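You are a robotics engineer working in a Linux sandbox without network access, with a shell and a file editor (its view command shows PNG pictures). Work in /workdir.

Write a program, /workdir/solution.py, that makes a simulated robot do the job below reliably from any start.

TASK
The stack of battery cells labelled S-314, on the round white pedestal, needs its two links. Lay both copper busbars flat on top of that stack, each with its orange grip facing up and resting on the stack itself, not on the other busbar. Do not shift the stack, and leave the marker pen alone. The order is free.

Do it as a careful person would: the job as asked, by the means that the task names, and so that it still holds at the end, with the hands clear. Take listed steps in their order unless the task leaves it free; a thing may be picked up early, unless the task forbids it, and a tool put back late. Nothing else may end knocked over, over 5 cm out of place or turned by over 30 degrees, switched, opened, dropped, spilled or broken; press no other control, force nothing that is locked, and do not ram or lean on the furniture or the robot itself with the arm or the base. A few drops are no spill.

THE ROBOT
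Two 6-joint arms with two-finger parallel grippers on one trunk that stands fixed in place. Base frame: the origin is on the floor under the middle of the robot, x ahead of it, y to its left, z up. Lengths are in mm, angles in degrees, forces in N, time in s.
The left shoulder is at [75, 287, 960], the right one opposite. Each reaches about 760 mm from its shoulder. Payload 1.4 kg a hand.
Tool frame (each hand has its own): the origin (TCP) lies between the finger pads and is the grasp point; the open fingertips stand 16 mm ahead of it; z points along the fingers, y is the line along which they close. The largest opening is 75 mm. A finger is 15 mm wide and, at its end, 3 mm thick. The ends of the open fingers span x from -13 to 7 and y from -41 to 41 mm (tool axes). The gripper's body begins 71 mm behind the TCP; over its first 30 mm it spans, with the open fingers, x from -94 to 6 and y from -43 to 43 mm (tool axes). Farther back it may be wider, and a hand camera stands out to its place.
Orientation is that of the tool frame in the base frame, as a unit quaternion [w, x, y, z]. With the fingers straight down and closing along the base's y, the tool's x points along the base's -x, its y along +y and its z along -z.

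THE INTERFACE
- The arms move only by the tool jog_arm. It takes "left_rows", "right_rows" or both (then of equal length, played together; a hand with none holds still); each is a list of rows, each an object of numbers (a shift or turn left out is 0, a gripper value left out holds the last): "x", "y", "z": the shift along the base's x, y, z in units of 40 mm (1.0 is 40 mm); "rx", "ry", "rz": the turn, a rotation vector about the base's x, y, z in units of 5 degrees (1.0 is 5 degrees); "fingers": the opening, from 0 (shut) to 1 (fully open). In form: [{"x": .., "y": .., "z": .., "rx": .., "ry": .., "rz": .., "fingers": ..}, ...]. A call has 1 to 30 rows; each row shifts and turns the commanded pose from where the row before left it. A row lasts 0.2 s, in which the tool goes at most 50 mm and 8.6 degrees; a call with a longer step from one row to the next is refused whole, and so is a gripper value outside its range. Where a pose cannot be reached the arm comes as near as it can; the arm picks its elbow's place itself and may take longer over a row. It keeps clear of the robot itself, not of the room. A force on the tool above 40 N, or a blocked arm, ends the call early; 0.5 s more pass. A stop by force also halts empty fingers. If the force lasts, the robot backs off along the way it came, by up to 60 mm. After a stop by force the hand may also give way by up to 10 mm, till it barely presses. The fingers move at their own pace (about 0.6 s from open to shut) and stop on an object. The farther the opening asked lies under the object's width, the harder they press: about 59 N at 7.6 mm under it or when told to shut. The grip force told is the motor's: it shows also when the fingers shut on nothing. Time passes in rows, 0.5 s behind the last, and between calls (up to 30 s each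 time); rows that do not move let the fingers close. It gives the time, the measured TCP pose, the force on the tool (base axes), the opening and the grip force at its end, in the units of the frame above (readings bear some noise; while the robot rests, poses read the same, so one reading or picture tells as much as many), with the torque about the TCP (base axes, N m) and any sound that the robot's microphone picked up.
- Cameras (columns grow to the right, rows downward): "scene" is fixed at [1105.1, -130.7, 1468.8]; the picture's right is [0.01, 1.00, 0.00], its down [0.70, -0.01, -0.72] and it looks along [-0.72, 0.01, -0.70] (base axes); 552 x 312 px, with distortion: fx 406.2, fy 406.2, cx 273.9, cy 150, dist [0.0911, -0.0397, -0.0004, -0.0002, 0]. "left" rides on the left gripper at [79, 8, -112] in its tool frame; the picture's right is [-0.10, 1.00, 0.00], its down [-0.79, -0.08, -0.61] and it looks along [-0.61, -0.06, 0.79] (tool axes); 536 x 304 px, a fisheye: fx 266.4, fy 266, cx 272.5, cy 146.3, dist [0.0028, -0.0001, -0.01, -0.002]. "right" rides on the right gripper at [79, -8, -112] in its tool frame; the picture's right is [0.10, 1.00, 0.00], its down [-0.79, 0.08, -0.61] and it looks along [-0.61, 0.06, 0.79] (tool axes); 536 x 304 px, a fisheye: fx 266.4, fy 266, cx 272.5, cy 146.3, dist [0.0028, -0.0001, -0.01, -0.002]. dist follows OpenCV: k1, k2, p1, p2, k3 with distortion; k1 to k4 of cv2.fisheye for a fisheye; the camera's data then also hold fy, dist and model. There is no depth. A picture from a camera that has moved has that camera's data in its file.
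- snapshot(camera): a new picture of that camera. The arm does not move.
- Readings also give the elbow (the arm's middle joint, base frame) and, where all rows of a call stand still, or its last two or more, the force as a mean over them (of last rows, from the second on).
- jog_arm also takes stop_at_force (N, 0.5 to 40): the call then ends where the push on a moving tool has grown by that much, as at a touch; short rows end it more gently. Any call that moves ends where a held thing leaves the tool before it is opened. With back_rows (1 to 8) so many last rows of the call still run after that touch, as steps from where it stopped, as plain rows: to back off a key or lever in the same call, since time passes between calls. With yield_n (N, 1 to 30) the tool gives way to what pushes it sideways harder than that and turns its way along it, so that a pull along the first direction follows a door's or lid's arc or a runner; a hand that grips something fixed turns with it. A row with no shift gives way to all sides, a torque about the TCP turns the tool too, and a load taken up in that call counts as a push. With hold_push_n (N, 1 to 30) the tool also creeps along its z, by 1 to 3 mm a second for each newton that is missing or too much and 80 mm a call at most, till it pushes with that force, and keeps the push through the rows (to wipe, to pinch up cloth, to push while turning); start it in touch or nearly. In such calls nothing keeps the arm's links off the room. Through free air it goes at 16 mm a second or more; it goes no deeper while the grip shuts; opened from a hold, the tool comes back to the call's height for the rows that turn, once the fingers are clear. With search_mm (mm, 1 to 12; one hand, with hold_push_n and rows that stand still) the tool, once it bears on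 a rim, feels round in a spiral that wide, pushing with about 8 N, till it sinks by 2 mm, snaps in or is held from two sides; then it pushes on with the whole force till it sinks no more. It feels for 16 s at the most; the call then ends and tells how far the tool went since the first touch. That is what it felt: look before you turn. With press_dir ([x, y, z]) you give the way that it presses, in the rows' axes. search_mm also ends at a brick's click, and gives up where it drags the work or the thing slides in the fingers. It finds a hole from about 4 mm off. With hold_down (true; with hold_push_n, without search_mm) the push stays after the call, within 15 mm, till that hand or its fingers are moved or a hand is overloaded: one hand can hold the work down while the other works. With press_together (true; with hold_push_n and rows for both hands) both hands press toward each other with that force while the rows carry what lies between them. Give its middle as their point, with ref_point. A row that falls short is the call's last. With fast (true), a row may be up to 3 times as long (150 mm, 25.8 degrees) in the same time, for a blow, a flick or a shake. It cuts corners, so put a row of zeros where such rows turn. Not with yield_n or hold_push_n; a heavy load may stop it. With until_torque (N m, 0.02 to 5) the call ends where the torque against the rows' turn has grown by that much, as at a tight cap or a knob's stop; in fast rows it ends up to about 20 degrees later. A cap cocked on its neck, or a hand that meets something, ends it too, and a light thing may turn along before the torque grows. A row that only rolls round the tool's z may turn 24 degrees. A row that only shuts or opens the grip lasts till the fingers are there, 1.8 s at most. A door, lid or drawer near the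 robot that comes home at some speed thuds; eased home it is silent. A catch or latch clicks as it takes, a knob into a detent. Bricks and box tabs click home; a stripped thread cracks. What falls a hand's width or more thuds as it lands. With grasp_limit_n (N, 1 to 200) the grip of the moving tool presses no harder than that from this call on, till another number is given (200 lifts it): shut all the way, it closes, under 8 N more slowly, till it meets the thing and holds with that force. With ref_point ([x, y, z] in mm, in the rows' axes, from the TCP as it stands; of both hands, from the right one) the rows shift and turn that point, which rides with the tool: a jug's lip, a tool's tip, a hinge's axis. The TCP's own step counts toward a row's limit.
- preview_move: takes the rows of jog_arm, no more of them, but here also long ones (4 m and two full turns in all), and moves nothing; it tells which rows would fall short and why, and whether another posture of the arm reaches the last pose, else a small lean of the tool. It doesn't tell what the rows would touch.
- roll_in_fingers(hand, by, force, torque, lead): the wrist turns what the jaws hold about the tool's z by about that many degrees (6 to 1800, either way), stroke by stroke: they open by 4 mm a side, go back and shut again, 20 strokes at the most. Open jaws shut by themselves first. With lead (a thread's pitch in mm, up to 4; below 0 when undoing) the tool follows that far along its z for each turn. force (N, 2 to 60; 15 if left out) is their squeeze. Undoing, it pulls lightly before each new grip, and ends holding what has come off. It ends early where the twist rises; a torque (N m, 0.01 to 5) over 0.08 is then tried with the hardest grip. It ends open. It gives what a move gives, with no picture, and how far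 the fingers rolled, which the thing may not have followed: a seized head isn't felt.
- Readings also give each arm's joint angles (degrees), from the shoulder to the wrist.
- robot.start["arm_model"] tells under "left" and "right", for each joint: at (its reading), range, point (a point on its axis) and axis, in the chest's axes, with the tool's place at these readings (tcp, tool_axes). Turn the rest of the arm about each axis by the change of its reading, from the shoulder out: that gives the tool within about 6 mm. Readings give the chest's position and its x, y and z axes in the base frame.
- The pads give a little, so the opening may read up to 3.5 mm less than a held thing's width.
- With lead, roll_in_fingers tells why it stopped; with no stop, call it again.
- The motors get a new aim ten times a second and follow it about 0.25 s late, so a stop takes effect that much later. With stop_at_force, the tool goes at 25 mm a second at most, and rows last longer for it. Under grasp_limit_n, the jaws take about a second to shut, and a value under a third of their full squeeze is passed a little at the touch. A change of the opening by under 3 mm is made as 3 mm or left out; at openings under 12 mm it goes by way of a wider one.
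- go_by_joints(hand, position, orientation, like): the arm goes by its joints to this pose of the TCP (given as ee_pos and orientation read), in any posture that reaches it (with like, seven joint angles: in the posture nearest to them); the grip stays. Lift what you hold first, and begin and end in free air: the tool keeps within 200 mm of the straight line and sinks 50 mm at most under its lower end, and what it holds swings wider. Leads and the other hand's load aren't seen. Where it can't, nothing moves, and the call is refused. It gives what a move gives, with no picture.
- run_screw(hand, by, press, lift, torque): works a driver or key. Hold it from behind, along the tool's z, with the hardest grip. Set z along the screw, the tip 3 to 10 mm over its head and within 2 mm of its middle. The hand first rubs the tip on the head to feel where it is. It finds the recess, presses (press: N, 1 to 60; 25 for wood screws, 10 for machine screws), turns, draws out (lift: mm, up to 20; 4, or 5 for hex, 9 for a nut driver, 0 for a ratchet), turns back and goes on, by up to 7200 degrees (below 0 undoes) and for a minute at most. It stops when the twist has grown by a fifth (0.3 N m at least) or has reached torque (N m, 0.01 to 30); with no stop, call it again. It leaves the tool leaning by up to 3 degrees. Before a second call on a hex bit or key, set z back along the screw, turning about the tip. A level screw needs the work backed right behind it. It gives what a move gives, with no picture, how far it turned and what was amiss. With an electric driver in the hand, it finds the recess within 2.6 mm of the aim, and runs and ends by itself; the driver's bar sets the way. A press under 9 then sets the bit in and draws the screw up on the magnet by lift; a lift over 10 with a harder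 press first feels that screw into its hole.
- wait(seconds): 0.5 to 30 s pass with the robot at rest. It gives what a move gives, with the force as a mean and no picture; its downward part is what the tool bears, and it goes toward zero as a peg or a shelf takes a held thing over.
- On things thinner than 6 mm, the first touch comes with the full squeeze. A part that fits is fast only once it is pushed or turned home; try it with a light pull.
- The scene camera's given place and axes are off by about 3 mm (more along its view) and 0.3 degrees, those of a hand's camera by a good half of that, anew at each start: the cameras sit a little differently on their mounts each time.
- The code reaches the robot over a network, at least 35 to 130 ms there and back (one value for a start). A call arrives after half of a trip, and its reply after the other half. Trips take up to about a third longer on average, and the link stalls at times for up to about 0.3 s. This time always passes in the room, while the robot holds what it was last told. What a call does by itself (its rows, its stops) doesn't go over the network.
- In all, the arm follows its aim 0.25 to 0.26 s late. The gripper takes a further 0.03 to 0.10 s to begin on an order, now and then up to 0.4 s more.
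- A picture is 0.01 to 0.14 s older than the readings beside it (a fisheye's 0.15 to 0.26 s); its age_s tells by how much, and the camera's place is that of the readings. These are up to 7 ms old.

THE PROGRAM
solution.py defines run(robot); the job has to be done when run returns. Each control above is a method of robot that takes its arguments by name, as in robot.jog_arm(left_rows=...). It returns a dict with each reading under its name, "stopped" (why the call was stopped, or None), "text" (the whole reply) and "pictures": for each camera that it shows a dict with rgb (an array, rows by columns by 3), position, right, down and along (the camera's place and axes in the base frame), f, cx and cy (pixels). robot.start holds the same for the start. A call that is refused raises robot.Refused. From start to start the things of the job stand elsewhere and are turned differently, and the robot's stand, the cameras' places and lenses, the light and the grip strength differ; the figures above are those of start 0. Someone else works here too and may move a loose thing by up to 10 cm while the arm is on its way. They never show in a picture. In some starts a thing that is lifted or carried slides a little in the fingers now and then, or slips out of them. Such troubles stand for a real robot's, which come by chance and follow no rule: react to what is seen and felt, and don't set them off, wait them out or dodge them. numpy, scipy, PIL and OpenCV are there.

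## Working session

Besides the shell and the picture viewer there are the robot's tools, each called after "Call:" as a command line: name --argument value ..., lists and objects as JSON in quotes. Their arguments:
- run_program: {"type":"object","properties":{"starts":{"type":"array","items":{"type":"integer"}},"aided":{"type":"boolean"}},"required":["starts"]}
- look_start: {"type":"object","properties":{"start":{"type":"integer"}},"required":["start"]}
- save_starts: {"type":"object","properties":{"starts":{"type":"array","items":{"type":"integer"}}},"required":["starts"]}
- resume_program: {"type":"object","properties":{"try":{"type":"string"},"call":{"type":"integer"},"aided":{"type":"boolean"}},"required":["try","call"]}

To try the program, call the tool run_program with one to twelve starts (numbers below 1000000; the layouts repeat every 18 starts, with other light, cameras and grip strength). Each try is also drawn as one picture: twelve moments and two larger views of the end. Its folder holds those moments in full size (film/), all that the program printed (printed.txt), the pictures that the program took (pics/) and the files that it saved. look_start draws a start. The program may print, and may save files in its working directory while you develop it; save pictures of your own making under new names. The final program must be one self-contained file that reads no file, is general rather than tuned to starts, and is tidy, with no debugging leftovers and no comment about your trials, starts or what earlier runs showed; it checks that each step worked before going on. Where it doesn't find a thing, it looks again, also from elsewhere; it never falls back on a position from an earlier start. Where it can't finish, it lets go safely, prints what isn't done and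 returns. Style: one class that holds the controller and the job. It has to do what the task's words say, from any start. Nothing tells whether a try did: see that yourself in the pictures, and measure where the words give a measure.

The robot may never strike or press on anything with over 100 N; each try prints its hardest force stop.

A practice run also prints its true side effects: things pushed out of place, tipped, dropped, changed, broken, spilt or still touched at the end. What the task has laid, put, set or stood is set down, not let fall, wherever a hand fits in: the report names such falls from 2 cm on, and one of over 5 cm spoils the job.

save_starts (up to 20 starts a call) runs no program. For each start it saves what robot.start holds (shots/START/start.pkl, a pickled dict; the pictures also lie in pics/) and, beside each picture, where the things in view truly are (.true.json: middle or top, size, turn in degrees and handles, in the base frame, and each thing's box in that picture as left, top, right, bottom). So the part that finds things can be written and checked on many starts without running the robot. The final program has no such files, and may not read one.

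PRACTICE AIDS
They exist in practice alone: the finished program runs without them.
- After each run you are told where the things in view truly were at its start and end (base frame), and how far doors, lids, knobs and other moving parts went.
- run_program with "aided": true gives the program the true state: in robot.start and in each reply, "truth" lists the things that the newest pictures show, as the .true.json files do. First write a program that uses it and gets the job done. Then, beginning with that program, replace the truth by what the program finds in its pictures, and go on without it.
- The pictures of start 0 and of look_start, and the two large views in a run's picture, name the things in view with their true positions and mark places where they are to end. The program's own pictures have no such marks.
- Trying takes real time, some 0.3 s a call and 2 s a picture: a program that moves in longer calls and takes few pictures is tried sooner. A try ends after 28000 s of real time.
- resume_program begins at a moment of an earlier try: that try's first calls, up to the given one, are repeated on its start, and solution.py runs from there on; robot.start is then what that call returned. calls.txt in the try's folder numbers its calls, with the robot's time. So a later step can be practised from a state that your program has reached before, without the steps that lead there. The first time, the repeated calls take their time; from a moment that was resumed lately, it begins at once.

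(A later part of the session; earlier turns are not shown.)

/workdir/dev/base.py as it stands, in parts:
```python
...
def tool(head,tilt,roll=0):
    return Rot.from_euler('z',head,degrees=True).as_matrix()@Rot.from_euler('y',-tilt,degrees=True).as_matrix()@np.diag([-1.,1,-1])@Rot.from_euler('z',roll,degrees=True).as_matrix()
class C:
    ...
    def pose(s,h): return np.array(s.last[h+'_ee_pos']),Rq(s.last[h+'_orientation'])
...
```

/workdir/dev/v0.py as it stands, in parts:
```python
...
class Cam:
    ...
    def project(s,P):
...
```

Call:
resume_program --try "003_start15" --call 40 --aided true

```text
start 15: the program ran to its end; ended at 57 s after 32 calls; force stops 0; side effects: none; picture: runs/005_start15/film.png
truly, at the start (base frame, mm): copper busbar middle [509.0, -71.0, 777.0], turned -100.0 degrees; cell stack middle [678.0, -141.0, 818.0], turned 126.0 degrees; copper busbar middle [445.0, 72.0, 777.0], turned 94.0 degrees
truly, at the end (base frame, mm): copper busbar middle [503.0, -70.0, 777.0], turned -99.0 degrees; cell stack middle [678.0, -141.0, 818.0], turned 126.0 degrees; copper busbar middle [445.0, 72.0, 777.0], turned 94.0 degrees; marker pen middle [657.0, 91.0, 779.0], turned -135.0 degrees
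4.3  43.2  72.3 -17.1] 
go r t 45.0 p [667.1, -140.3, 896.6] err [-0.9  0.7 -2.4] [ 0.2 -0.1  0.1] F [7.7, 1.3, 1.3] w 0.0 44.0 q [ 11.4  58.9  44.1  34.7  72.6 -18. ] 
    bar [503.0, -70.0, 777.0] -99.0 0 [770.0, 784.0]
shift[0, 0, -4] r t 45.9 p [668.6, -140.9, 896.9]  F [0.7, -0.9, -0.4] w 0.0 44.8 q [ 11.3  58.9  44.2  34.3  72.5 -18. ] 
    bar [503.0, -70.0, 777.0] -99.0 0 [770.0, 784.0]
shift[0, 0, -4] r t 46.7 p [670.4, -140.3, 897.8]  F [2.9, 1.3, 1.3] w 0.0 44.0 q [ 11.3  58.8  44.4  33.4  72.5 -18. ] 
    bar [503.0, -70.0, 777.0] -99.0 0 [770.0, 784.0]
shift[0, 0, -4] r t 47.5 p [670.7, -140.0, 895.8]  F [3.0, 0.9, 1.9] w 0.0 44.3 q [ 11.3  58.8  45.1  32.8  72.5 -18. ] 
    bar [503.0, -70.0, 777.0] -99.0 0 [770.0, 784.0]
shift[0, 0, -4] r t 48.3 p [671.4, -139.8, 893.9]  F [0.6, -0.6, 1.3] w 0.0 44.8 q [ 11.3  58.8  45.6  32.   72.5 -18. ] 
    bar [503.0, -70.0, 777.0] -99.0 0 [770.0, 784.0]
shift[0, 0, -4] r t 49.1 p [671.3, -140.1, 890.0]  F [0.5, -0.1, 1.6] w 0.0 44.2 q [ 11.3  58.8  46.4  31.2  72.5 -18. ] 
    bar [503.0, -70.0, 777.0] -99.0 0 [770.0, 784.0]
shift[0, 0, -4] r t 49.9 p [671.6, -139.8, 887.0]  F [0.1, -0.1, 1.3] w 0.0 44.5 q [ 11.3  58.9  47.   30.4  72.5 -18. ] 
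    bar [503.0, -70.0, 777.0] -99.0 0 [770.0, 784.0]
shift[0, 0, -4] r t 50.6 p [671.7, -139.5, 884.0]  F [-0.6, -0.1, 1.8] w 0.0 45.3 q [ 11.4  58.8  47.9  29.5  72.6 -18. ] 
    bar [503.0, -70.0, 777.0] -99.0 0 [770.0, 784.0]
shift[0, 0, -4] r t 51.4 p [671.7, -139.3, 879.3]  F [2.6, 1.4, 2.2] w 0.0 44.2 q [ 11.4  59.1  48.3  28.9  72.6 -18. ] 
    bar [503.0, -70.0, 777.0] -99.0 0 [770.0, 784.0]
shift[0, 0, -4] r t 52.2 p [672.2, -139.5, 875.7]  F [-0.2, 0.3, 2.3] w 0.0 44.1 q [ 11.3  59.3  48.8  28.2  72.6 -18. ] 
    bar [503.0, -70.0, 777.0] -99.0 0 [770.0, 784.0]
shift[0, 0, -4] r t 53.0 p [672.2, -139.4, 871.1]  F [5.6, 0.1, 2.6] w 0.0 44.2 q [ 11.4  59.3  49.8  27.1  72.6 -18. ] 
    bar [503.0, -70.0, 777.0] -99.0 0 [770.0, 784.0]
shift[0, 0, -4] r t 53.8 p [673.1, -139.5, 869.8]  F [-0.5, 0.0, 2.0] w 0.0 44.6 q [ 11.3  59.5  49.9  26.6  72.6 -18. ] 
    bar [503.0, -70.0, 777.0] -99.0 0 [770.0, 784.0]
shift[0, 0, 0] r t 55.1 p [676.0, -138.9, 871.5]  F [-3.4, -1.1, 2.0] w 60.5 0.2 q [ 11.3  59.5  49.9  25.8  72.6 -18. ] 
    bar [503.0, -70.0, 777.0] -99.0 0 [770.0, 784.0]
shift[-30, -10, 60] r t 56.5 p [643.9, -148.3, 912.4]  F [-0.4, 0.2, -0.5] w 60.5 0.0 q [ 11.1  49.2  58.7  29.2  72.8 -18.2] 
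    bar [503.0, -70.0, 777.0] -99.0 0 [770.0, 784.0]
```

```bash
cd /workdir; head -22 runs/005_start15/printed.txt | cut -c1-220
```

```text
start r t 32.4 p [508.3, -68.1, 781.6]  F [-0.7, 0.5, 2.6] w 75.0 0.0 q [ 33.6  43.8  97.9   4.4 117.7  35.4] 
shift[0, 0, 0] r t 33.9 p [509.1, -67.6, 781.6]  F [-0.7, -0.3, 1.8] w 42.8 58.0 q [ 33.5  43.8  98.    4.  117.4  35.3] 
    bar [511.0, -63.0, 777.0] -99.0 0 [770.0, 784.0]
shift[0, 0, 6] r t 34.7 p [509.2, -67.8, 781.9]  F [0.0, 1.5, 0.1] w 42.8 58.5 q [ 33.5  43.8  98.    4.  117.4  35.3] 
    bar [511.0, -63.0, 777.0] -99.0 0 [770.0, 784.0]
shift[0, 0, 6] r t 35.5 p [508.5, -67.9, 782.1]  F [1.2, 0.7, -2.0] w 42.8 57.2 q [ 33.5  43.7  98.    4.2 117.4  35.3] 
    bar [510.0, -63.0, 777.0] -99.0 0 [770.0, 784.0]
shift[0, 0, 6] r t 36.3 p [505.0, -70.7, 783.5]  F [1.6, 0.7, -3.6] w 42.8 57.5 q [ 33.5  43.2  98.    5.9 117.4  35.3] 
    bar [506.0, -66.0, 778.0] -99.0 1 [770.0, 786.0]
shift[0, 0, 6] r t 37.1 p [501.5, -73.0, 785.5]  F [1.4, 1.9, -3.1] w 42.8 57.6 q [ 33.5  42.7  98.    7.4 117.4  35.3] 
    bar [502.0, -69.0, 780.0] -99.0 2 [771.0, 788.0]
shift[0, 0, 6] r t 37.9 p [500.3, -74.3, 791.0]  F [-1.5, 0.6, -2.4] w 42.8 57.5 q [ 33.4  41.8  98.    8.6 117.4  35.2] 
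    bar [501.0, -70.0, 785.0] -99.0 3 [776.0, 794.0]
shift[0, 0, 6] r t 38.7 p [500.6, -74.0, 796.1]  F [-0.5, -0.1, -2.0] w 34.7 0.1 q [ 33.4  41.2  97.6   9.6 117.4  35.2] 
    bar [503.0, -70.0, 777.0] -99.0 0 [770.0, 784.0]
shift[0, 0, 6] r t 39.6 p [501.6, -73.2, 797.5]  F [-0.5, 0.5, -0.2] w 0.0 44.4 q [ 33.4  41.3  97.1   9.9 117.3  35.2] stopped in row 1 (right hand): the held thing left the tool; the commanded pose is now the measured 
    bar [503.0, -70.0, 777.0] -99.0 0 [770.0, 784.0]
shift[0, 0, 6] r t 40.4 p [499.1, -74.2, 796.9]  F [1.8, 1.3, -2.1] w 0.0 44.6 q [ 33.4  41.2  97.1  10.8 117.3  35.2] 
    bar [503.0, -70.0, 777.0] -99.0 0 [770.0, 784.0]
shift[0, 0, 90] r t 41.9 p [500.3, -75.3, 885.0]  F [0.9, 0.0, -3.3] w 0.0 44.3 q [ 33.3  32.8  88.9  27.5 117.2  35.1] 
    bar [503.0, -70.0, 777.0] -99.0 0 [770.0, 784.0]
go r t 44.0 p [666.3, -139.6, 926.4] err [-1.7  1.4  7.4] [ 0.8  0.5 -0.3] F [-6.1, -0.3, -1.5] w 0.0 44.3 q [ 11.3  60.4  34.3  43.2  72.3 -17.1] 
```

```bash
cd /workdir; cat > dev/kin.py <<'E'
def rx(a): return Rot.from_euler('x',a,degrees=True).as_matrix()
def ry(a): return Rot.from_euler('y',a,degrees=True).as_matrix()
def rz(a): return Rot.from_euler('z',a,degrees=True).as_matrix()
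D=np.diag([-1.,1,-1]);FL=np.hypot(245,60);FA=np.degrees(np.arctan2(60,245))
def foot(h): return np.array([60,300. if h=='left' else -300.,960])
def ik(h,p,R):
    W=np.array(p)-166.3*R[:,2]-44*R[:,0]-foot(h);a=np.degrees(np.arctan2(W[1],W[0]))
    Q=rz(-a)@R;z=Q[:,2];t=np.degrees(np.arctan2(z[0],-z[2]));b=np.degrees(np.arcsin(z[1]))
    G=(ry(-t)@rx(b)).T@Q@D;g=np.degrees(np.arctan2(G[1,0],G[0,0]))
    r=np.hypot(W[0],W[1])-20-74*np.sin(np.radians(t));u=W[2]+74*np.cos(np.radians(t));d=np.hypot(r,u)
    bend=np.degrees(np.arccos(np.clip((d*d-264**2-FL**2)/(2*264*FL),-1,1)))
    q2=np.degrees(np.arctan2(r,u)-np.arctan2(FL*np.sin(np.radians(bend)),264+FL*np.cos(np.radians(bend))));q3=bend+FA
    return np.array([a,q2,q3,180-t-q2-q3,b,g])
def fk(h,q):
    a,q2,q3,q4,b,g=q;t=180-q2-q3-q4
    W=np.array([20,0,0])+ry(q2)@[0,0,264]+ry(q2+q3-90)@[245,0,60]+ry(-t)@[0,0,-74]
    R=rz(a)@ry(-t)@rx(b)@rz(g)@D
    return foot(h)+rz(a)@W+166.3*R[:,2]+44*R[:,0],R
def joints(h,r):
    q=np.delete(r[h+'_joint angles'],2);s=1 if h=='left' else -1
    return np.array([-s*q[0],q[1],q[2],q[3],s*(q[4]-90),s*q[5]])
E
cat > dev/e4.py <<'E'
def run(robot):
    c=C(robot)
    for h in('right','left'):
        cmd=list(c.pose(h));sg=1 if h=='right' else -1
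        def mv(p,R,tag,step=30,hold=0):
            d=np.array(p)-cmd[0];rv=np.degrees(Rot.from_matrix(R@cmd[1].T).as_rotvec())
            n=int(max(1,np.ceil(np.linalg.norm(d)/step),np.ceil(np.linalg.norm(rv)/7)))
            row=dict(zip(('x','y','z','rx','ry','rz'),map(float,np.r_[d/40/n,rv/5/n])))
            q0=ik(h,*c.pose(h))
            c.last=robot.jog_arm(**{h+'_rows':[dict(row) for _ in range(n)]+[{'x':0.}]*hold});cmd[0]=np.array(p,float);cmd[1]=R
            qm=ik(h,*c.pose(h))
            with np.printoptions(precision=2): print(h[0],tag.ljust(8),'dq',qm-q0,'cmd-meas',ik(h,p,R)-qm,'err',(c.pose(h)[0]-p).round(1),c.last['stopped'] or '')
        print(ik(h,*c.pose(h)),joints(h,c.last))
        for P,R in((np.array([520,-60.*sg,900]),tool(20*sg,43)),(np.array([760,-170.*sg,960]),tool(10*sg,72))):
            mv(P,R,'go');mv(P,R,'hold',hold=10)
            for ax in range(3):
                e=np.eye(3)[ax]*(25 if ax==0 else 40)
                mv(P-e,R,'-'+'xyz'[ax]);mv(P,R,'+'+'xyz'[ax])
            mv(P-[0,0,40],R,'-z slow',step=4);mv(P,R,'+z slow',step=4)
            for i in range(1,7): mv(P-[0,0,5*i],R,'-5z')
            mv(P,rz(20)@R,'yaw+');mv(P,R,'yaw-')
            if h=='left':break
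        mv(np.array([300,-200.*sg,1020]),tool(0,0),'home')
E
cat dev/base.py dev/kin.py dev/e4.py > solution.py
```

```text
(no output)
```

Call:
run_program --starts '[15,6]'

```text
start 15: the program ran to its end; ended at 76 s after 56 calls; force stops 0; side effects: none; picture: runs/006_start15/film.png
truly, at the start (base frame, mm): copper busbar middle [509.0, -71.0, 777.0], turned -100.0 degrees; cell stack middle [678.0, -141.0, 818.0], turned 126.0 degrees; copper busbar middle [445.0, 72.0, 777.0], turned 94.0 degrees
truly, at the end (base frame, mm): copper busbar middle [509.0, -71.0, 777.0], turned -100.0 degrees; cell stack middle [678.0, -141.0, 818.0], turned 126.0 degrees; copper busbar middle [445.0, 72.0, 777.0], turned 94.0 degrees; marker pen middle [657.0, 91.0, 779.0], turned -135.0 degrees
8.58 -53.53  37.87  85.4   -0.01 -18.99] cmd-meas [ 0.24  0.16  0.1  -0.06  0.44 -0.36] err [ 0.8 -2.5  1. ] 
[-41.2  11.6  82.1  86.2   0.4  41. ] [-41.2  11.6  82.1  86.2   0.4  40.9]
l go       dq [ 12.08  17.43  11.01 -71.38   5.85 -34.15] cmd-meas [ 0.21  0.56  0.37 -0.54 -0.16 -0.28] err [-0.3 -1.7  6.1] 
l hold     dq [ 0.02  0.04  0.02 -0.16  0.02 -0.03] cmd-meas [ 0.19  0.52  0.35 -0.37 -0.18 -0.25] err [ 0.2 -1.7  6. ] 
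l -x       dq [-1.29 -2.65  6.35 -1.67  0.75  0.76] cmd-meas [-0.18 -1.26  0.68 -0.8   0.2   0.22] err [-0.1  1.4 -8. ] 
l +x       dq [ 1.13  2.4  -5.58  0.88 -0.68 -0.67] cmd-meas [ 0.35  0.77 -0.41  0.42 -0.24 -0.35] err [-1.1 -2.5  5. ] 
l -y       dq [-3.92  4.41 -6.78  3.11  2.45  2.67] cmd-meas [-0.1   0.82 -0.77  0.41  0.25  0.24] err [-1.   1.1  3.3] 
l +y       dq [ 4.08 -2.81  5.75 -1.68 -2.34 -2.73] cmd-meas [ 0.19 -0.83  0.62 -1.02 -0.36 -0.28] err [-1.7 -0.1 -5.5] 
l -z       dq [-0.03  1.79  4.33 -7.94  0.06  0.15] cmd-meas [ 0.23  0.84  0.67 -0.93 -0.42 -0.43] err [ 1.  -1.9  9.4] 
l +z       dq [ 0.07 -1.94 -3.23  6.85 -0.16 -0.16] cmd-meas [ 0.16 -0.68 -0.48  0.07 -0.27 -0.27] err [-3.   0.7 -8.8] 
l -z slow  dq [-0.03  2.34  3.17 -6.98  0.02  0.06] cmd-meas [ 0.18  0.44  0.73 -0.8  -0.29 -0.33] err [ 1.2 -1.9  6.6] 
l +z slow  dq [ 0.03 -2.09 -3.35  6.9  -0.02 -0.07] cmd-meas [ 0.15 -0.93 -0.31  0.15 -0.26 -0.27] err [-2.2  0.3 -9.7] 
l -5z      dq [ 0.02 -0.04  0.18 -0.32 -0.09 -0.02] cmd-meas [ 0.13 -0.52  0.14 -0.54 -0.18 -0.25] err [-2.   0.1 -4.8] 
l -5z      dq [ 0.03  0.04  0.06 -0.7   0.07  0.  ] cmd-meas [ 0.1  -0.17  0.68 -0.84 -0.25 -0.25] err [ 0.1 -0.5  1. ] 
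l -5z      dq [-0.04 -0.08  0.52 -0.87  0.01 -0.03] cmd-meas [ 0.14  0.31  0.74 -0.96 -0.26 -0.22] err [ 0.4 -1.   5.3] 
l -5z      dq [ 0.03  0.12  0.62 -1.12  0.01  0.04] cmd-meas [ 0.11  0.62  0.68 -0.82 -0.27 -0.26] err [ 1.1 -1.1  7.9] 
l -5z      dq [-0.03  0.39  0.54 -0.82 -0.01  0.04] cmd-meas [ 0.14  0.68  0.68 -0.98 -0.26 -0.3 ] err [ 0.6 -1.2  8. ] 
l -5z      dq [-0.02  0.53  0.55 -1.07  0.01  0.01] cmd-meas [ 0.16  0.61  0.65 -0.88 -0.27 -0.31] err [ 0.7 -1.4  7.4] 
l yaw+     dq [-3.03  0.1  -7.49 11.42 14.53 17.54] cmd-meas [-0.22  0.78 -0.51  0.49  0.52  0.44] err [0.4 0.7 4.3] 
l yaw-     dq [  3.1   -1.07   4.22  -5.89 -14.67 -17.37] cmd-meas [ 0.09 -0.92  0.5  -0.5  -0.13 -0.49] err [-0.6 -0.6 -5.9] 
l home     dq [  9.3  -23.09  -4.73  69.98  -6.01  11.88] cmd-meas [ 0.34 -0.49 -0.17  0.23 -0.21  0.46] err [ 0.4 -0.8 -2.9]

start 6: the program ran to its end; ended at 74 s after 56 calls; force stops 0; side effects: none; picture: runs/006_start6/film.png
truly, at the start (base frame, mm): copper busbar middle [472.0, -37.0, 777.0], turned -2.0 degrees; cell stack middle [692.0, -27.0, 818.0], turned 27.0 degrees; copper busbar middle [537.0, 60.0, 777.0], turned 85.0 degrees; marker pen middle [643.0, 77.0, 779.0], turned -135.0 degrees
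truly, at the end (base frame, mm): copper busbar middle [472.0, -37.0, 777.0], turned -2.0 degrees; cell stack middle [692.0, -27.0, 818.0], turned 27.0 degrees; copper busbar middle [537.0, 60.0, 777.0], turned 85.0 degrees; marker pen middle [643.0, 77.0, 779.0], turned -135.0 degrees
53.32  38.97  84.54  -0.17 -19.45] cmd-meas [-0.09  0.14 -0.39  0.35  0.4   0.2 ] err [ 0.2 -0.6 -1.2] 
[-27.8  10.7  83.   85.9  -0.5  27.7] [-27.8  10.8  83.   85.9  -0.4  27.7]
l go       dq [ -1.2   18.47   9.71 -70.79   6.4  -20.72] cmd-meas [ 0.05  0.37  0.79 -0.83  0.14 -0.39] err [ 0.7 -1.7  6.4] 
l hold     dq [ 0.01  0.07  0.08 -0.15 -0.   -0.  ] cmd-meas [ 0.04  0.29  0.72 -0.68  0.14 -0.38] err [ 0.8 -1.7  5.6] 
l -x       dq [-1.27 -2.68  6.27 -1.65  0.86  0.68] cmd-meas [-0.35 -1.46  1.11 -1.13  0.41  0.17] err [ 1.1  1.7 -7.7] 
l +x       dq [ 0.82  2.15 -5.66  0.82 -0.48 -0.5 ] cmd-meas [ 0.49  0.82  0.1   0.15 -0.24 -0.57] err [-0.3 -4.6  8.2] 
l -y       dq [-3.97  4.73 -6.8   3.06  2.47  2.86] cmd-meas [ 0.09  0.56 -0.23  0.19  0.24 -0.18] err [-0.7 -1.5  3.9] 
l +y       dq [ 4.25 -3.02  6.59 -2.39 -2.33 -2.92] cmd-meas [ 0.2  -0.89  0.32 -0.53 -0.38 -0.51] err [-1.6 -0.4 -6.8] 
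l -z       dq [ 0.04  1.98  3.76 -7.69 -0.   -0.05] cmd-meas [ 0.16  0.59  0.95 -0.68 -0.38 -0.46] err [ 3.  -2.5  9.6] 
l +z       dq [ 0.04 -1.93 -2.91  6.89 -0.13 -0.1 ] cmd-meas [ 0.12 -0.94 -0.53  0.28 -0.25 -0.36] err [ -2.7   0.8 -10.9] 
l -z slow  dq [-0.06  1.9   3.14 -6.72  0.1   0.05] cmd-meas [ 0.17  0.62  0.71 -0.85 -0.35 -0.41] err [ 1.3 -1.7  7.9] 
l +z slow  dq [ 0.13 -1.71 -3.41  6.75 -0.25 -0.06] cmd-meas [ 0.05 -1.14 -0.26  0.25 -0.1  -0.35] err [ -1.7   0.5 -11. ] 
l -5z      dq [ 0.02  0.05 -0.   -0.05 -0.02 -0.02] cmd-meas [ 0.02 -0.81  0.37 -0.71 -0.08 -0.33] err [-1.5  0.6 -6.3] 
l -5z      dq [ 0.01  0.02  0.15 -0.8   0.08 -0.  ] cmd-meas [ 0.01 -0.44  0.82 -0.91 -0.16 -0.32] err [ 0.5 -0.1 -0.6] 
l -5z      dq [-0.07  0.01  0.76 -1.26  0.11  0.1 ] cmd-meas [ 0.08 -0.04  0.64 -0.64 -0.27 -0.42] err [ 0.8 -0.7  2.3] 
l -5z      dq [-0.03  0.05  0.65 -0.94  0.08 -0.03] cmd-meas [ 0.11  0.33  0.55 -0.68 -0.35 -0.39] err [ 0.7 -0.7  4.9] 
l -5z      dq [ 0.06  0.17  0.6  -0.9  -0.11 -0.03] cmd-meas [ 0.05  0.61  0.49 -0.76 -0.24 -0.36] err [ 0.7 -0.4  6.7] 
l -5z      dq [-0.1   0.65  0.21 -0.92 -0.08 -0.02] cmd-meas [ 0.15  0.41  0.8  -0.8  -0.16 -0.34] err [ 1.3 -2.   6.8] 
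l yaw+     dq [-3.03  0.05 -7.5  11.6  14.83 17.45] cmd-meas [-0.23  0.63 -0.35  0.39  0.33  0.5 ] err [0.9 1.2 3.9] 
l yaw-     dq [  3.03  -1.16   4.12  -5.64 -14.79 -17.39] cmd-meas [ 0.14 -0.97  0.75 -0.84 -0.2  -0.4 ] err [-0.7 -0.8 -5.5] 
l home     dq [ 10.04 -23.04  -4.35  69.68  -6.04  11.4 ] cmd-meas [-0.34 -0.59 -0.28  0.19 -0.25  1.03] err [ 1.2  2.8 -3.7]
```

```bash
cd /workdir; head -42 runs/006_start15/printed.txt | cut -c1-150; sed -n 21,41p runs/006_start6/printed.txt | cut -c1-150
```

```text
[ 27.6  10.4  82.6  85.8  -0.2 -27.3] [ 27.6  10.4  82.6  85.9  -0.3 -27.4]
r go       dq [  1.41  18.64  10.4  -70.93  -5.9   20.62] cmd-meas [-0.03  0.56  0.49 -0.64  0.04  0.15] err [0.5 0.6 6.6] 
r hold     dq [-0.03  0.21 -0.18  0.25 -0.02  0.  ] cmd-meas [ 0.    0.35  0.67 -0.89  0.06  0.15] err [0.5 0.2 5.4] 
r -x       dq [ 1.36 -2.93  6.81 -2.12 -0.71 -0.68] cmd-meas [ 0.3  -1.14  0.53 -0.87 -0.35 -0.4 ] err [-0.5 -2.5 -8.1] 
r +x       dq [-1.23  2.58 -5.81  0.96  0.65  0.77] cmd-meas [-0.13  0.71 -0.33  0.27  0.12  0.06] err [-0.4  0.8  4.7] 
r -y       dq [-4.83 -2.2   4.68 -1.01  2.94  3.36] cmd-meas [-0.08 -0.8   0.68 -0.98  0.43  0.21] err [-0.6 -0.7 -4.5] 
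r +y       dq [ 4.51  2.28 -4.38  0.7  -2.51 -2.98] cmd-meas [ 0.18  0.64 -0.63  0.59 -0.31 -0.32] err [ 0.1 -1.1  2.8] 
r -z       dq [ 0.02  3.51  3.38 -6.89 -0.02 -0.02] cmd-meas [ 0.16  0.59  0.37 -0.37 -0.29 -0.3 ] err [1.9 0.1 6.6] 
r +z       dq [-0.05 -2.11 -3.58  7.29 -0.09  0.  ] cmd-meas [ 0.21 -0.75 -0.43  0.18 -0.2  -0.31] err [-1.4 -2.5 -8.9] 
r -z slow  dq [ 0.09  2.22  3.47 -7.24  0.02 -0.16] cmd-meas [ 0.12  0.49  0.48 -0.43 -0.22 -0.14] err [2.  0.5 6.3] 
r +z slow  dq [-0.08 -2.09 -3.2   6.81  0.08  0.11] cmd-meas [ 0.19 -0.88 -0.7   0.61 -0.29 -0.26] err [ -1.6  -2.1 -10.8] 
r -5z      dq [ 0.03  0.06 -0.03 -0.21  0.05 -0.02] cmd-meas [ 0.16 -0.57 -0.05 -0.19 -0.35 -0.23] err [-1.1 -1.3 -5.7] 
r -5z      dq [ 0.04  0.03  0.15 -0.66 -0.08 -0.08] cmd-meas [ 0.12 -0.2   0.4  -0.52 -0.27 -0.16] err [ 0.2 -0.4 -0.4] 
r -5z      dq [ 0.    0.04  0.68 -1.11  0.01  0.04] cmd-meas [ 0.12  0.17  0.3  -0.4  -0.28 -0.19] err [ 0.5 -0.2  2.4] 
r -5z      dq [ 0.06 -0.03  0.56 -0.78 -0.14 -0.09] cmd-meas [ 0.06  0.63  0.3  -0.61 -0.14 -0.11] err [ 0.3 -0.1  5.9] 
r -5z      dq [-0.04  0.37  0.78 -1.43  0.11  0.15] cmd-meas [ 0.1   0.7   0.06 -0.16 -0.25 -0.26] err [0.8 0.  6. ] 
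r -5z      dq [ 0.03  0.43  0.26 -0.69 -0.02 -0.02] cmd-meas [ 0.08  0.73  0.31 -0.45 -0.24 -0.24] err [1.1 0.4 7.2] 
r yaw+     dq [-3.34 -0.67 -3.32  6.12 15.26 16.81] cmd-meas [-0.27 -0.72 -0.51  0.29  0.58  0.41] err [-2.6 -0.1 -9. ] 
r yaw-     dq [  3.39  -0.77   0.71  -0.92 -15.53 -16.79] cmd-meas [ 0.02 -0.33 -0.51  0.28  0.04 -0.26] err [-1.5 -1.4 -5.5] 
r go       dq [-17.99  28.12 -44.07 -13.68   4.8    5.81] cmd-meas [-0.29  0.71 -0.19 -0.8   0.71  0.29] err [-2.4  1.3  4. ] 
r hold     dq [-0.03  0.03 -0.15  0.11 -0.04 -0.08] cmd-meas [-0.26  0.67 -0.04 -0.91  0.75  0.38] err [-2.2  0.9  4.4] 
r -x       dq [ 0.28 -5.63 14.15 -6.86 -0.07 -0.08] cmd-meas [-0.05 -1.41  0.19 -0.72  0.36  0.3 ] err [ -1.1  -0.4 -17.5] 
r +x       dq [ -0.27   5.14 -14.31   5.62   0.18   0.13] cmd-meas [-0.27  1.16  0.12  0.32  0.64  0.32] err [ 0.4  1.9 16.3] 
r -y       dq [-3.98 -0.33  3.44 -0.55  3.67  1.17] cmd-meas [-0.31 -0.62  0.66 -0.97  0.8   0.4 ] err [-0.5  1.8 -5.7] 
r +y       dq [ 3.72  0.43 -2.87  0.73 -3.15 -0.65] cmd-meas [-0.02  1.06 -0.45  0.14  0.12 -0.19] err [-0.8 -0.4  9.7] 
r -z       dq [ 0.07  2.07  4.65 -6.63  0.1  -0.  ] cmd-meas [-0.09  1.02  0.2  -0.56  0.02 -0.19] err [-0.1  0.9 11.9] 
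r +z       dq [ 0.02  0.36 -5.07  6.85 -0.07  0.02] cmd-meas [-0.11 -1.37 -0.03 -0.08  0.09 -0.21] err [ -0.6   0.8 -17.1] 
r -z slow  dq [-0.08 -0.33  5.01 -6.92  0.13  0.01] cmd-meas [-0.03  0.99  0.26 -0.49 -0.03 -0.22] err [ 0.3  0.3 12.2] 
r +z slow  dq [ 0.04 -0.16 -3.77  6.07 -0.09  0.01] cmd-meas [-0.06 -0.89 -1.27  0.76  0.06 -0.23] err [ -1.8   0.1 -18.1] 
r -5z      dq [-0.08  0.07 -0.01 -0.21  0.07  0.04] cmd-meas [ 0.02 -0.78 -0.43 -0.01 -0.01 -0.27] err [ -1.2  -0.6 -13. ] 
r -5z      dq [ 0.06 -0.04  0.04 -0.42 -0.13 -0.07] cmd-meas [-0.04 -0.55  0.3  -0.56  0.12 -0.2 ] err [-0.5 -0.1 -6.3] 
r -5z      dq [-0.18 -0.01  0.78 -0.93  0.17  0.07] cmd-meas [ 0.14 -0.32  0.24 -0.58 -0.05 -0.27] err [-0.3 -1.9 -4. ] 
r -5z      dq [ 0.16 -0.12  0.81 -0.95 -0.07 -0.1 ] cmd-meas [-0.02  0.05  0.11 -0.55  0.02 -0.18] err [-0.8 -0.1 -0.6] 
r -5z      dq [ 0.01  0.01  0.11 -0.6  -0.02  0.04] cmd-meas [-0.03  0.3   0.64 -0.85  0.04 -0.22] err [0.1 0.1 5.6] 
r -5z      dq [ 0.   -0.03  0.71 -1.09 -0.01  0.04] cmd-meas [-0.03  0.62  0.52 -0.64  0.05 -0.26] err [0.4 0.1 9.3] 
r yaw+     dq [ -4.73   3.22 -13.18  11.17  23.06   7.63] cmd-meas [-0.22  0.53  0.37  0.01  0.63  0.24] err [0.9 1.3 9.2] 
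r yaw-     dq [  4.62  -2.45   9.86  -6.07 -22.81  -7.74] cmd-meas [ 0.08 -1.54 -0.38 -0.12 -0.19 -0.15] err [ -1.4  -0.8 -22.1] 
r home     dq [  8.58 -53.53  37.87  85.4   -0.01 -18.99] cmd-meas [ 0.24  0.16  0.1  -0.06  0.44 -0.36] err [ 0.8 -2.5  1. ] 
[-41.2  11.6  82.1  86.2   0.4  41. ] [-41.2  11.6  82.1  86.2   0.4  40.9]
l go       dq [ 12.08  17.43  11.01 -71.38   5.85 -34.15] cmd-meas [ 0.21  0.56  0.37 -0.54 -0.16 -0.28] err [-0.3 -1.7  6.1] 
l hold     dq [ 0.02  0.04  0.02 -0.16  0.02 -0.03] cmd-meas [ 0.19  0.52  0.35 -0.37 -0.18 -0.25] err [ 0.2 -1.7  6. ] 
l -x       dq [-1.29 -2.65  6.35 -1.67  0.75  0.76] cmd-meas [-0.18 -1.26  0.68 -0.8   0.2   0.22] err [-0.1  1.4 -8. ] 
r hold     dq [-0.04 -0.04  0.06 -0.18  0.19  0.05] cmd-meas [-0.3   0.83 -0.61  0.39  0.36  0.06] err [-1.2  2.5  6.5] 
r -x       dq [ 0.22 -5.21 13.25 -5.38 -0.17 -0.02] cmd-meas [-0.03 -1.67  0.52 -0.9   0.06 -0.07] err [ -0.6   0.  -18.6] 
r +x       dq [ -0.28   4.57 -13.28   4.99   0.22  -0.02] cmd-meas [-0.24  1.47 -0.58  0.78  0.3   0.1 ] err [-0.4  2.1 16. ] 
r -y       dq [-4.19  0.21  4.02 -0.79  3.77  0.87] cmd-meas [-0.06 -0.85 -0.62 -0.27  0.36  0.48] err [ -2.3  -0.2 -16.2] 
r +y       dq [ 4.1   0.36 -4.72  1.5  -3.28 -0.76] cmd-meas [-0.15  0.9   0.13  0.07 -0.19 -0.01] err [-0.1  2.4 12.2] 
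r -z       dq [-0.05  1.9   5.61 -6.94  0.07 -0.04] cmd-meas [-0.1   1.04 -0.19 -0.32 -0.25  0.03] err [-0.9  1.8  9.8] 
r +z       dq [-0.04 -0.33 -4.79  6.53 -0.1   0.02] cmd-meas [-0.06 -0.67 -0.7   0.49 -0.15  0.01] err [ -1.    1.  -11.9] 
r -z slow  dq [-0.06  0.47  4.35 -6.07  0.04 -0.03] cmd-meas [ 0.    0.9   0.24 -0.77 -0.19  0.04] err [-0.4  0.5  9.9] 
r +z slow  dq [ 0.14 -0.21 -5.26  6.88 -0.11 -0.01] cmd-meas [-0.14 -0.92  0.2  -0.32 -0.08  0.05] err [ -0.6   1.9 -10.7] 
r -5z      dq [-0.15  0.05 -0.25  0.09  0.06 -0.04] cmd-meas [ 0.01 -0.81  1.27 -1.4  -0.14  0.09] err [ 0.1  0.4 -4.7] 
r -5z      dq [ 0.04 -0.05  0.91 -1.18 -0.05  0.02] cmd-meas [-0.03 -0.57  1.14 -1.19 -0.09  0.07] err [ 0.2  0.8 -2.1] 
r -5z      dq [-0.01  0.07  0.13 -0.62  0.09 -0.03] cmd-meas [-0.02 -0.42  1.73 -1.51 -0.18  0.1 ] err [1.1 1.1 3.3] 
r -5z      dq [-0.01  0.    1.35 -1.35  0.01  0.  ] cmd-meas [-0.01 -0.18  1.06 -1.09 -0.19  0.1 ] err [0.4 0.9 2.4] 
r -5z      dq [ 0.01  0.14 -0.09 -0.46 -0.02  0.04] cmd-meas [-0.02 -0.04  1.79 -1.53 -0.17  0.06] err [1.5 1.1 8.2] 
r -5z      dq [ 0.04  0.01  0.76 -0.93 -0.04  0.  ] cmd-meas [-0.06  0.24  1.62 -1.49 -0.13  0.06] err [ 1.3  1.4 10.4] 
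r yaw+     dq [ -4.66   2.55 -11.09   8.92  23.17   7.71] cmd-meas [-0.32  0.82 -0.62  1.41  0.33  0.48] err [1.  3.5 9.8] 
r yaw-     dq [  4.5   -2.35   8.26  -4.22 -22.91  -7.6 ] cmd-meas [ 0.1  -1.35  0.22 -0.57 -0.39 -0.06] err [ -0.8  -0.3 -16.7] 
r home     dq [  8.93 -53.32  38.97  84.54  -0.17 -19.45] cmd-meas [-0.09  0.14 -0.39  0.35  0.4   0.2 ] err [ 0.2 -0.6 -1.2] 
[-27.8  10.7  83.   85.9  -0.5  27.7] [-27.8  10.8  83.   85.9  -0.4  27.7]
l go       dq [ -1.2   18.47   9.71 -70.79   6.4  -20.72] cmd-meas [ 0.05  0.37  0.79 -0.83  0.14 -0.39] err [ 0.7 -1.7  6.4] 
l hold     dq [ 0.01  0.07  0.08 -0.15 -0.   -0.  ] cmd-meas [ 0.04  0.29  0.72 -0.68  0.14 -0.38] err [ 0.8 -1.7  5.6] 
```

```bash
cd /workdir/dev; cat > o1.py <<'E'
from v0 import *
acc=np.zeros((320,380,3));n=np.zeros((320,380,1));ims=[];peds=[]
for s in range(36):
    d=pickle.load(open(f'../shots/{s}/start.pkl','rb'));cam=Cam(d['pictures']['scene'])
    t=[x for x in json.load(open(f'../shots/{s}/pics/000_scene.true.json'))['things'] if 'stack' in x['name']][0]
    if s>=18: print(s,cam.pos,t['centre'],t['yaw'],t['box'])
    v,u=np.mgrid[-80:80:.5,-95:95:.5]
    P=np.stack([u,v,0*u],-1)@rz(t['yaw']).T+[*t['centre'][:2],863]
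    px=cam.project(P).astype(np.float32);im=cv2.remap(cam.rgb,px[...,0],px[...,1],cv2.INTER_CUBIC)
    if s in(2,9,10,11,13,17,20,27): ims.append(im[:,:,::-1])
    if s in(0,1,12,18,19,30):
        y,x=np.mgrid[700:-700:-2.5,100:1200:2.5]
        px=cam.project(np.stack([x,y,0*x+770],-1)).astype(np.float32);im=cv2.remap(cam.rgb,px[...,0],px[...,1],cv2.INTER_CUBIC)[:,:,::-1].copy()
        for k in range(0,560,40): cv2.line(im,(0,k),(440,k),(0,255,0) if k==280 else (90,150,90));cv2.line(im,(k,0),(k,560),(90,150,90))
        peds.append(im)
for im in ims:
    for k in range(10,380,20): cv2.line(im,(k,0),(k,6 if (k-190)%100 else 14),(0,255,0))
    for k in range(0,320,20): cv2.line(im,(0,k),(6 if (k-160)%100 else 14,k),(0,255,0))
cv2.imwrite('../m0.png',np.vstack([np.hstack(ims[:4]),np.hstack(ims[4:])]))
cv2.imwrite('../m1.png',np.vstack([np.hstack(peds[:3]),np.hstack(peds[3:])]))
E
python3 o1.py
```

```text
18 [1017.8 -514.6 1433.2] [767.0, -100.0, 818.0] 161.0 [348, 208, 460, 315]
19 [1030.8  -50.8 1490.1] [650.0, -109.0, 818.0] 56.0 [160, 215, 276, 313]
20 [ 924.7  210.2 1514.7] [692.0, -13.0, 818.0] 99.0 [165, 207, 267, 307]
21 [ 968.1  254.9 1528.5] [790.0, -177.0, 818.0] -176.0 [106, 177, 217, 289]
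22 [1023.6  -45.1 1614. ] [808.0, -135.0, 818.0] 45.0 [195, 217, 293, 313]
23 [ 407.7  840.4 1420. ] [786.0, -48.0, 818.0] -134.0 [138, 157, 216, 224]
24 [ 980.6 -192.  1477.2] [692.0, -27.0, 818.0] 27.0 [252, 212, 368, 313]
25 [1084.9   -4.3 1390.1] [681.0, -62.0, 818.0] 80.0 [189, 224, 306, 313]
26 [ 609.9  566.1 1433.5] [760.0, -70.0, 818.0] -141.0 [134, 136, 227, 224]
27 [ 840.8 -629.1 1341.2] [713.0, -107.0, 818.0] 65.0 [309, 191, 433, 312]
28 [ 968.6  268.6 1458. ] [685.0, -225.0, 818.0] 37.0 [121, 161, 204, 246]
29 [1018.7 -303.  1459.9] [703.0, -130.0, 818.0] 110.0 [231, 201, 342, 313]
30 [1181.4 -221.4 1486.7] [821.0, -184.0, 818.0] -110.0 [223, 236, 326, 313]
31 [1085.7 -220.3 1451.8] [781.0, -27.0, 818.0] 20.0 [253, 210, 360, 314]
32 [1174.1 -395.7 1780. ] [704.0, -149.0, 818.0] 54.0 [245, 211, 312, 278]
33 [ 906.6 -262.8 1554. ] [678.0, -141.0, 818.0] 126.0 [235, 204, 330, 313]
34 [1134.6  -48.9 1336.4] [716.0, 52.0, 818.0] -133.0 [233, 222, 365, 313]
35 [ 957.6  116.6 1499.7] [631.0, -97.0, 818.0] -180.0 [166, 199, 269, 313]Traceback (most recent call last):
  File "/workdir/dev/o1.py", line 17, in <module>
    for k in range(10,380,20): cv2.line(im,(k,0),(k,6 if (k-190)%100 else 14),(0,255,0))
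                               ~~~~~~~~^^^^^^^^^^^^^^^^^^^^^^^^^^^^^^^^^^^^^^^^^^^^^^^^^
cv2.error: OpenCV(4.12.0) :-1: error: (-5:Bad argument) in function 'line'
> Overload resolution failed:
>  - Layout of the output array img is incompatible with cv::Mat
>  - Expected Ptr<cv::UMat> for argument 'img'
```

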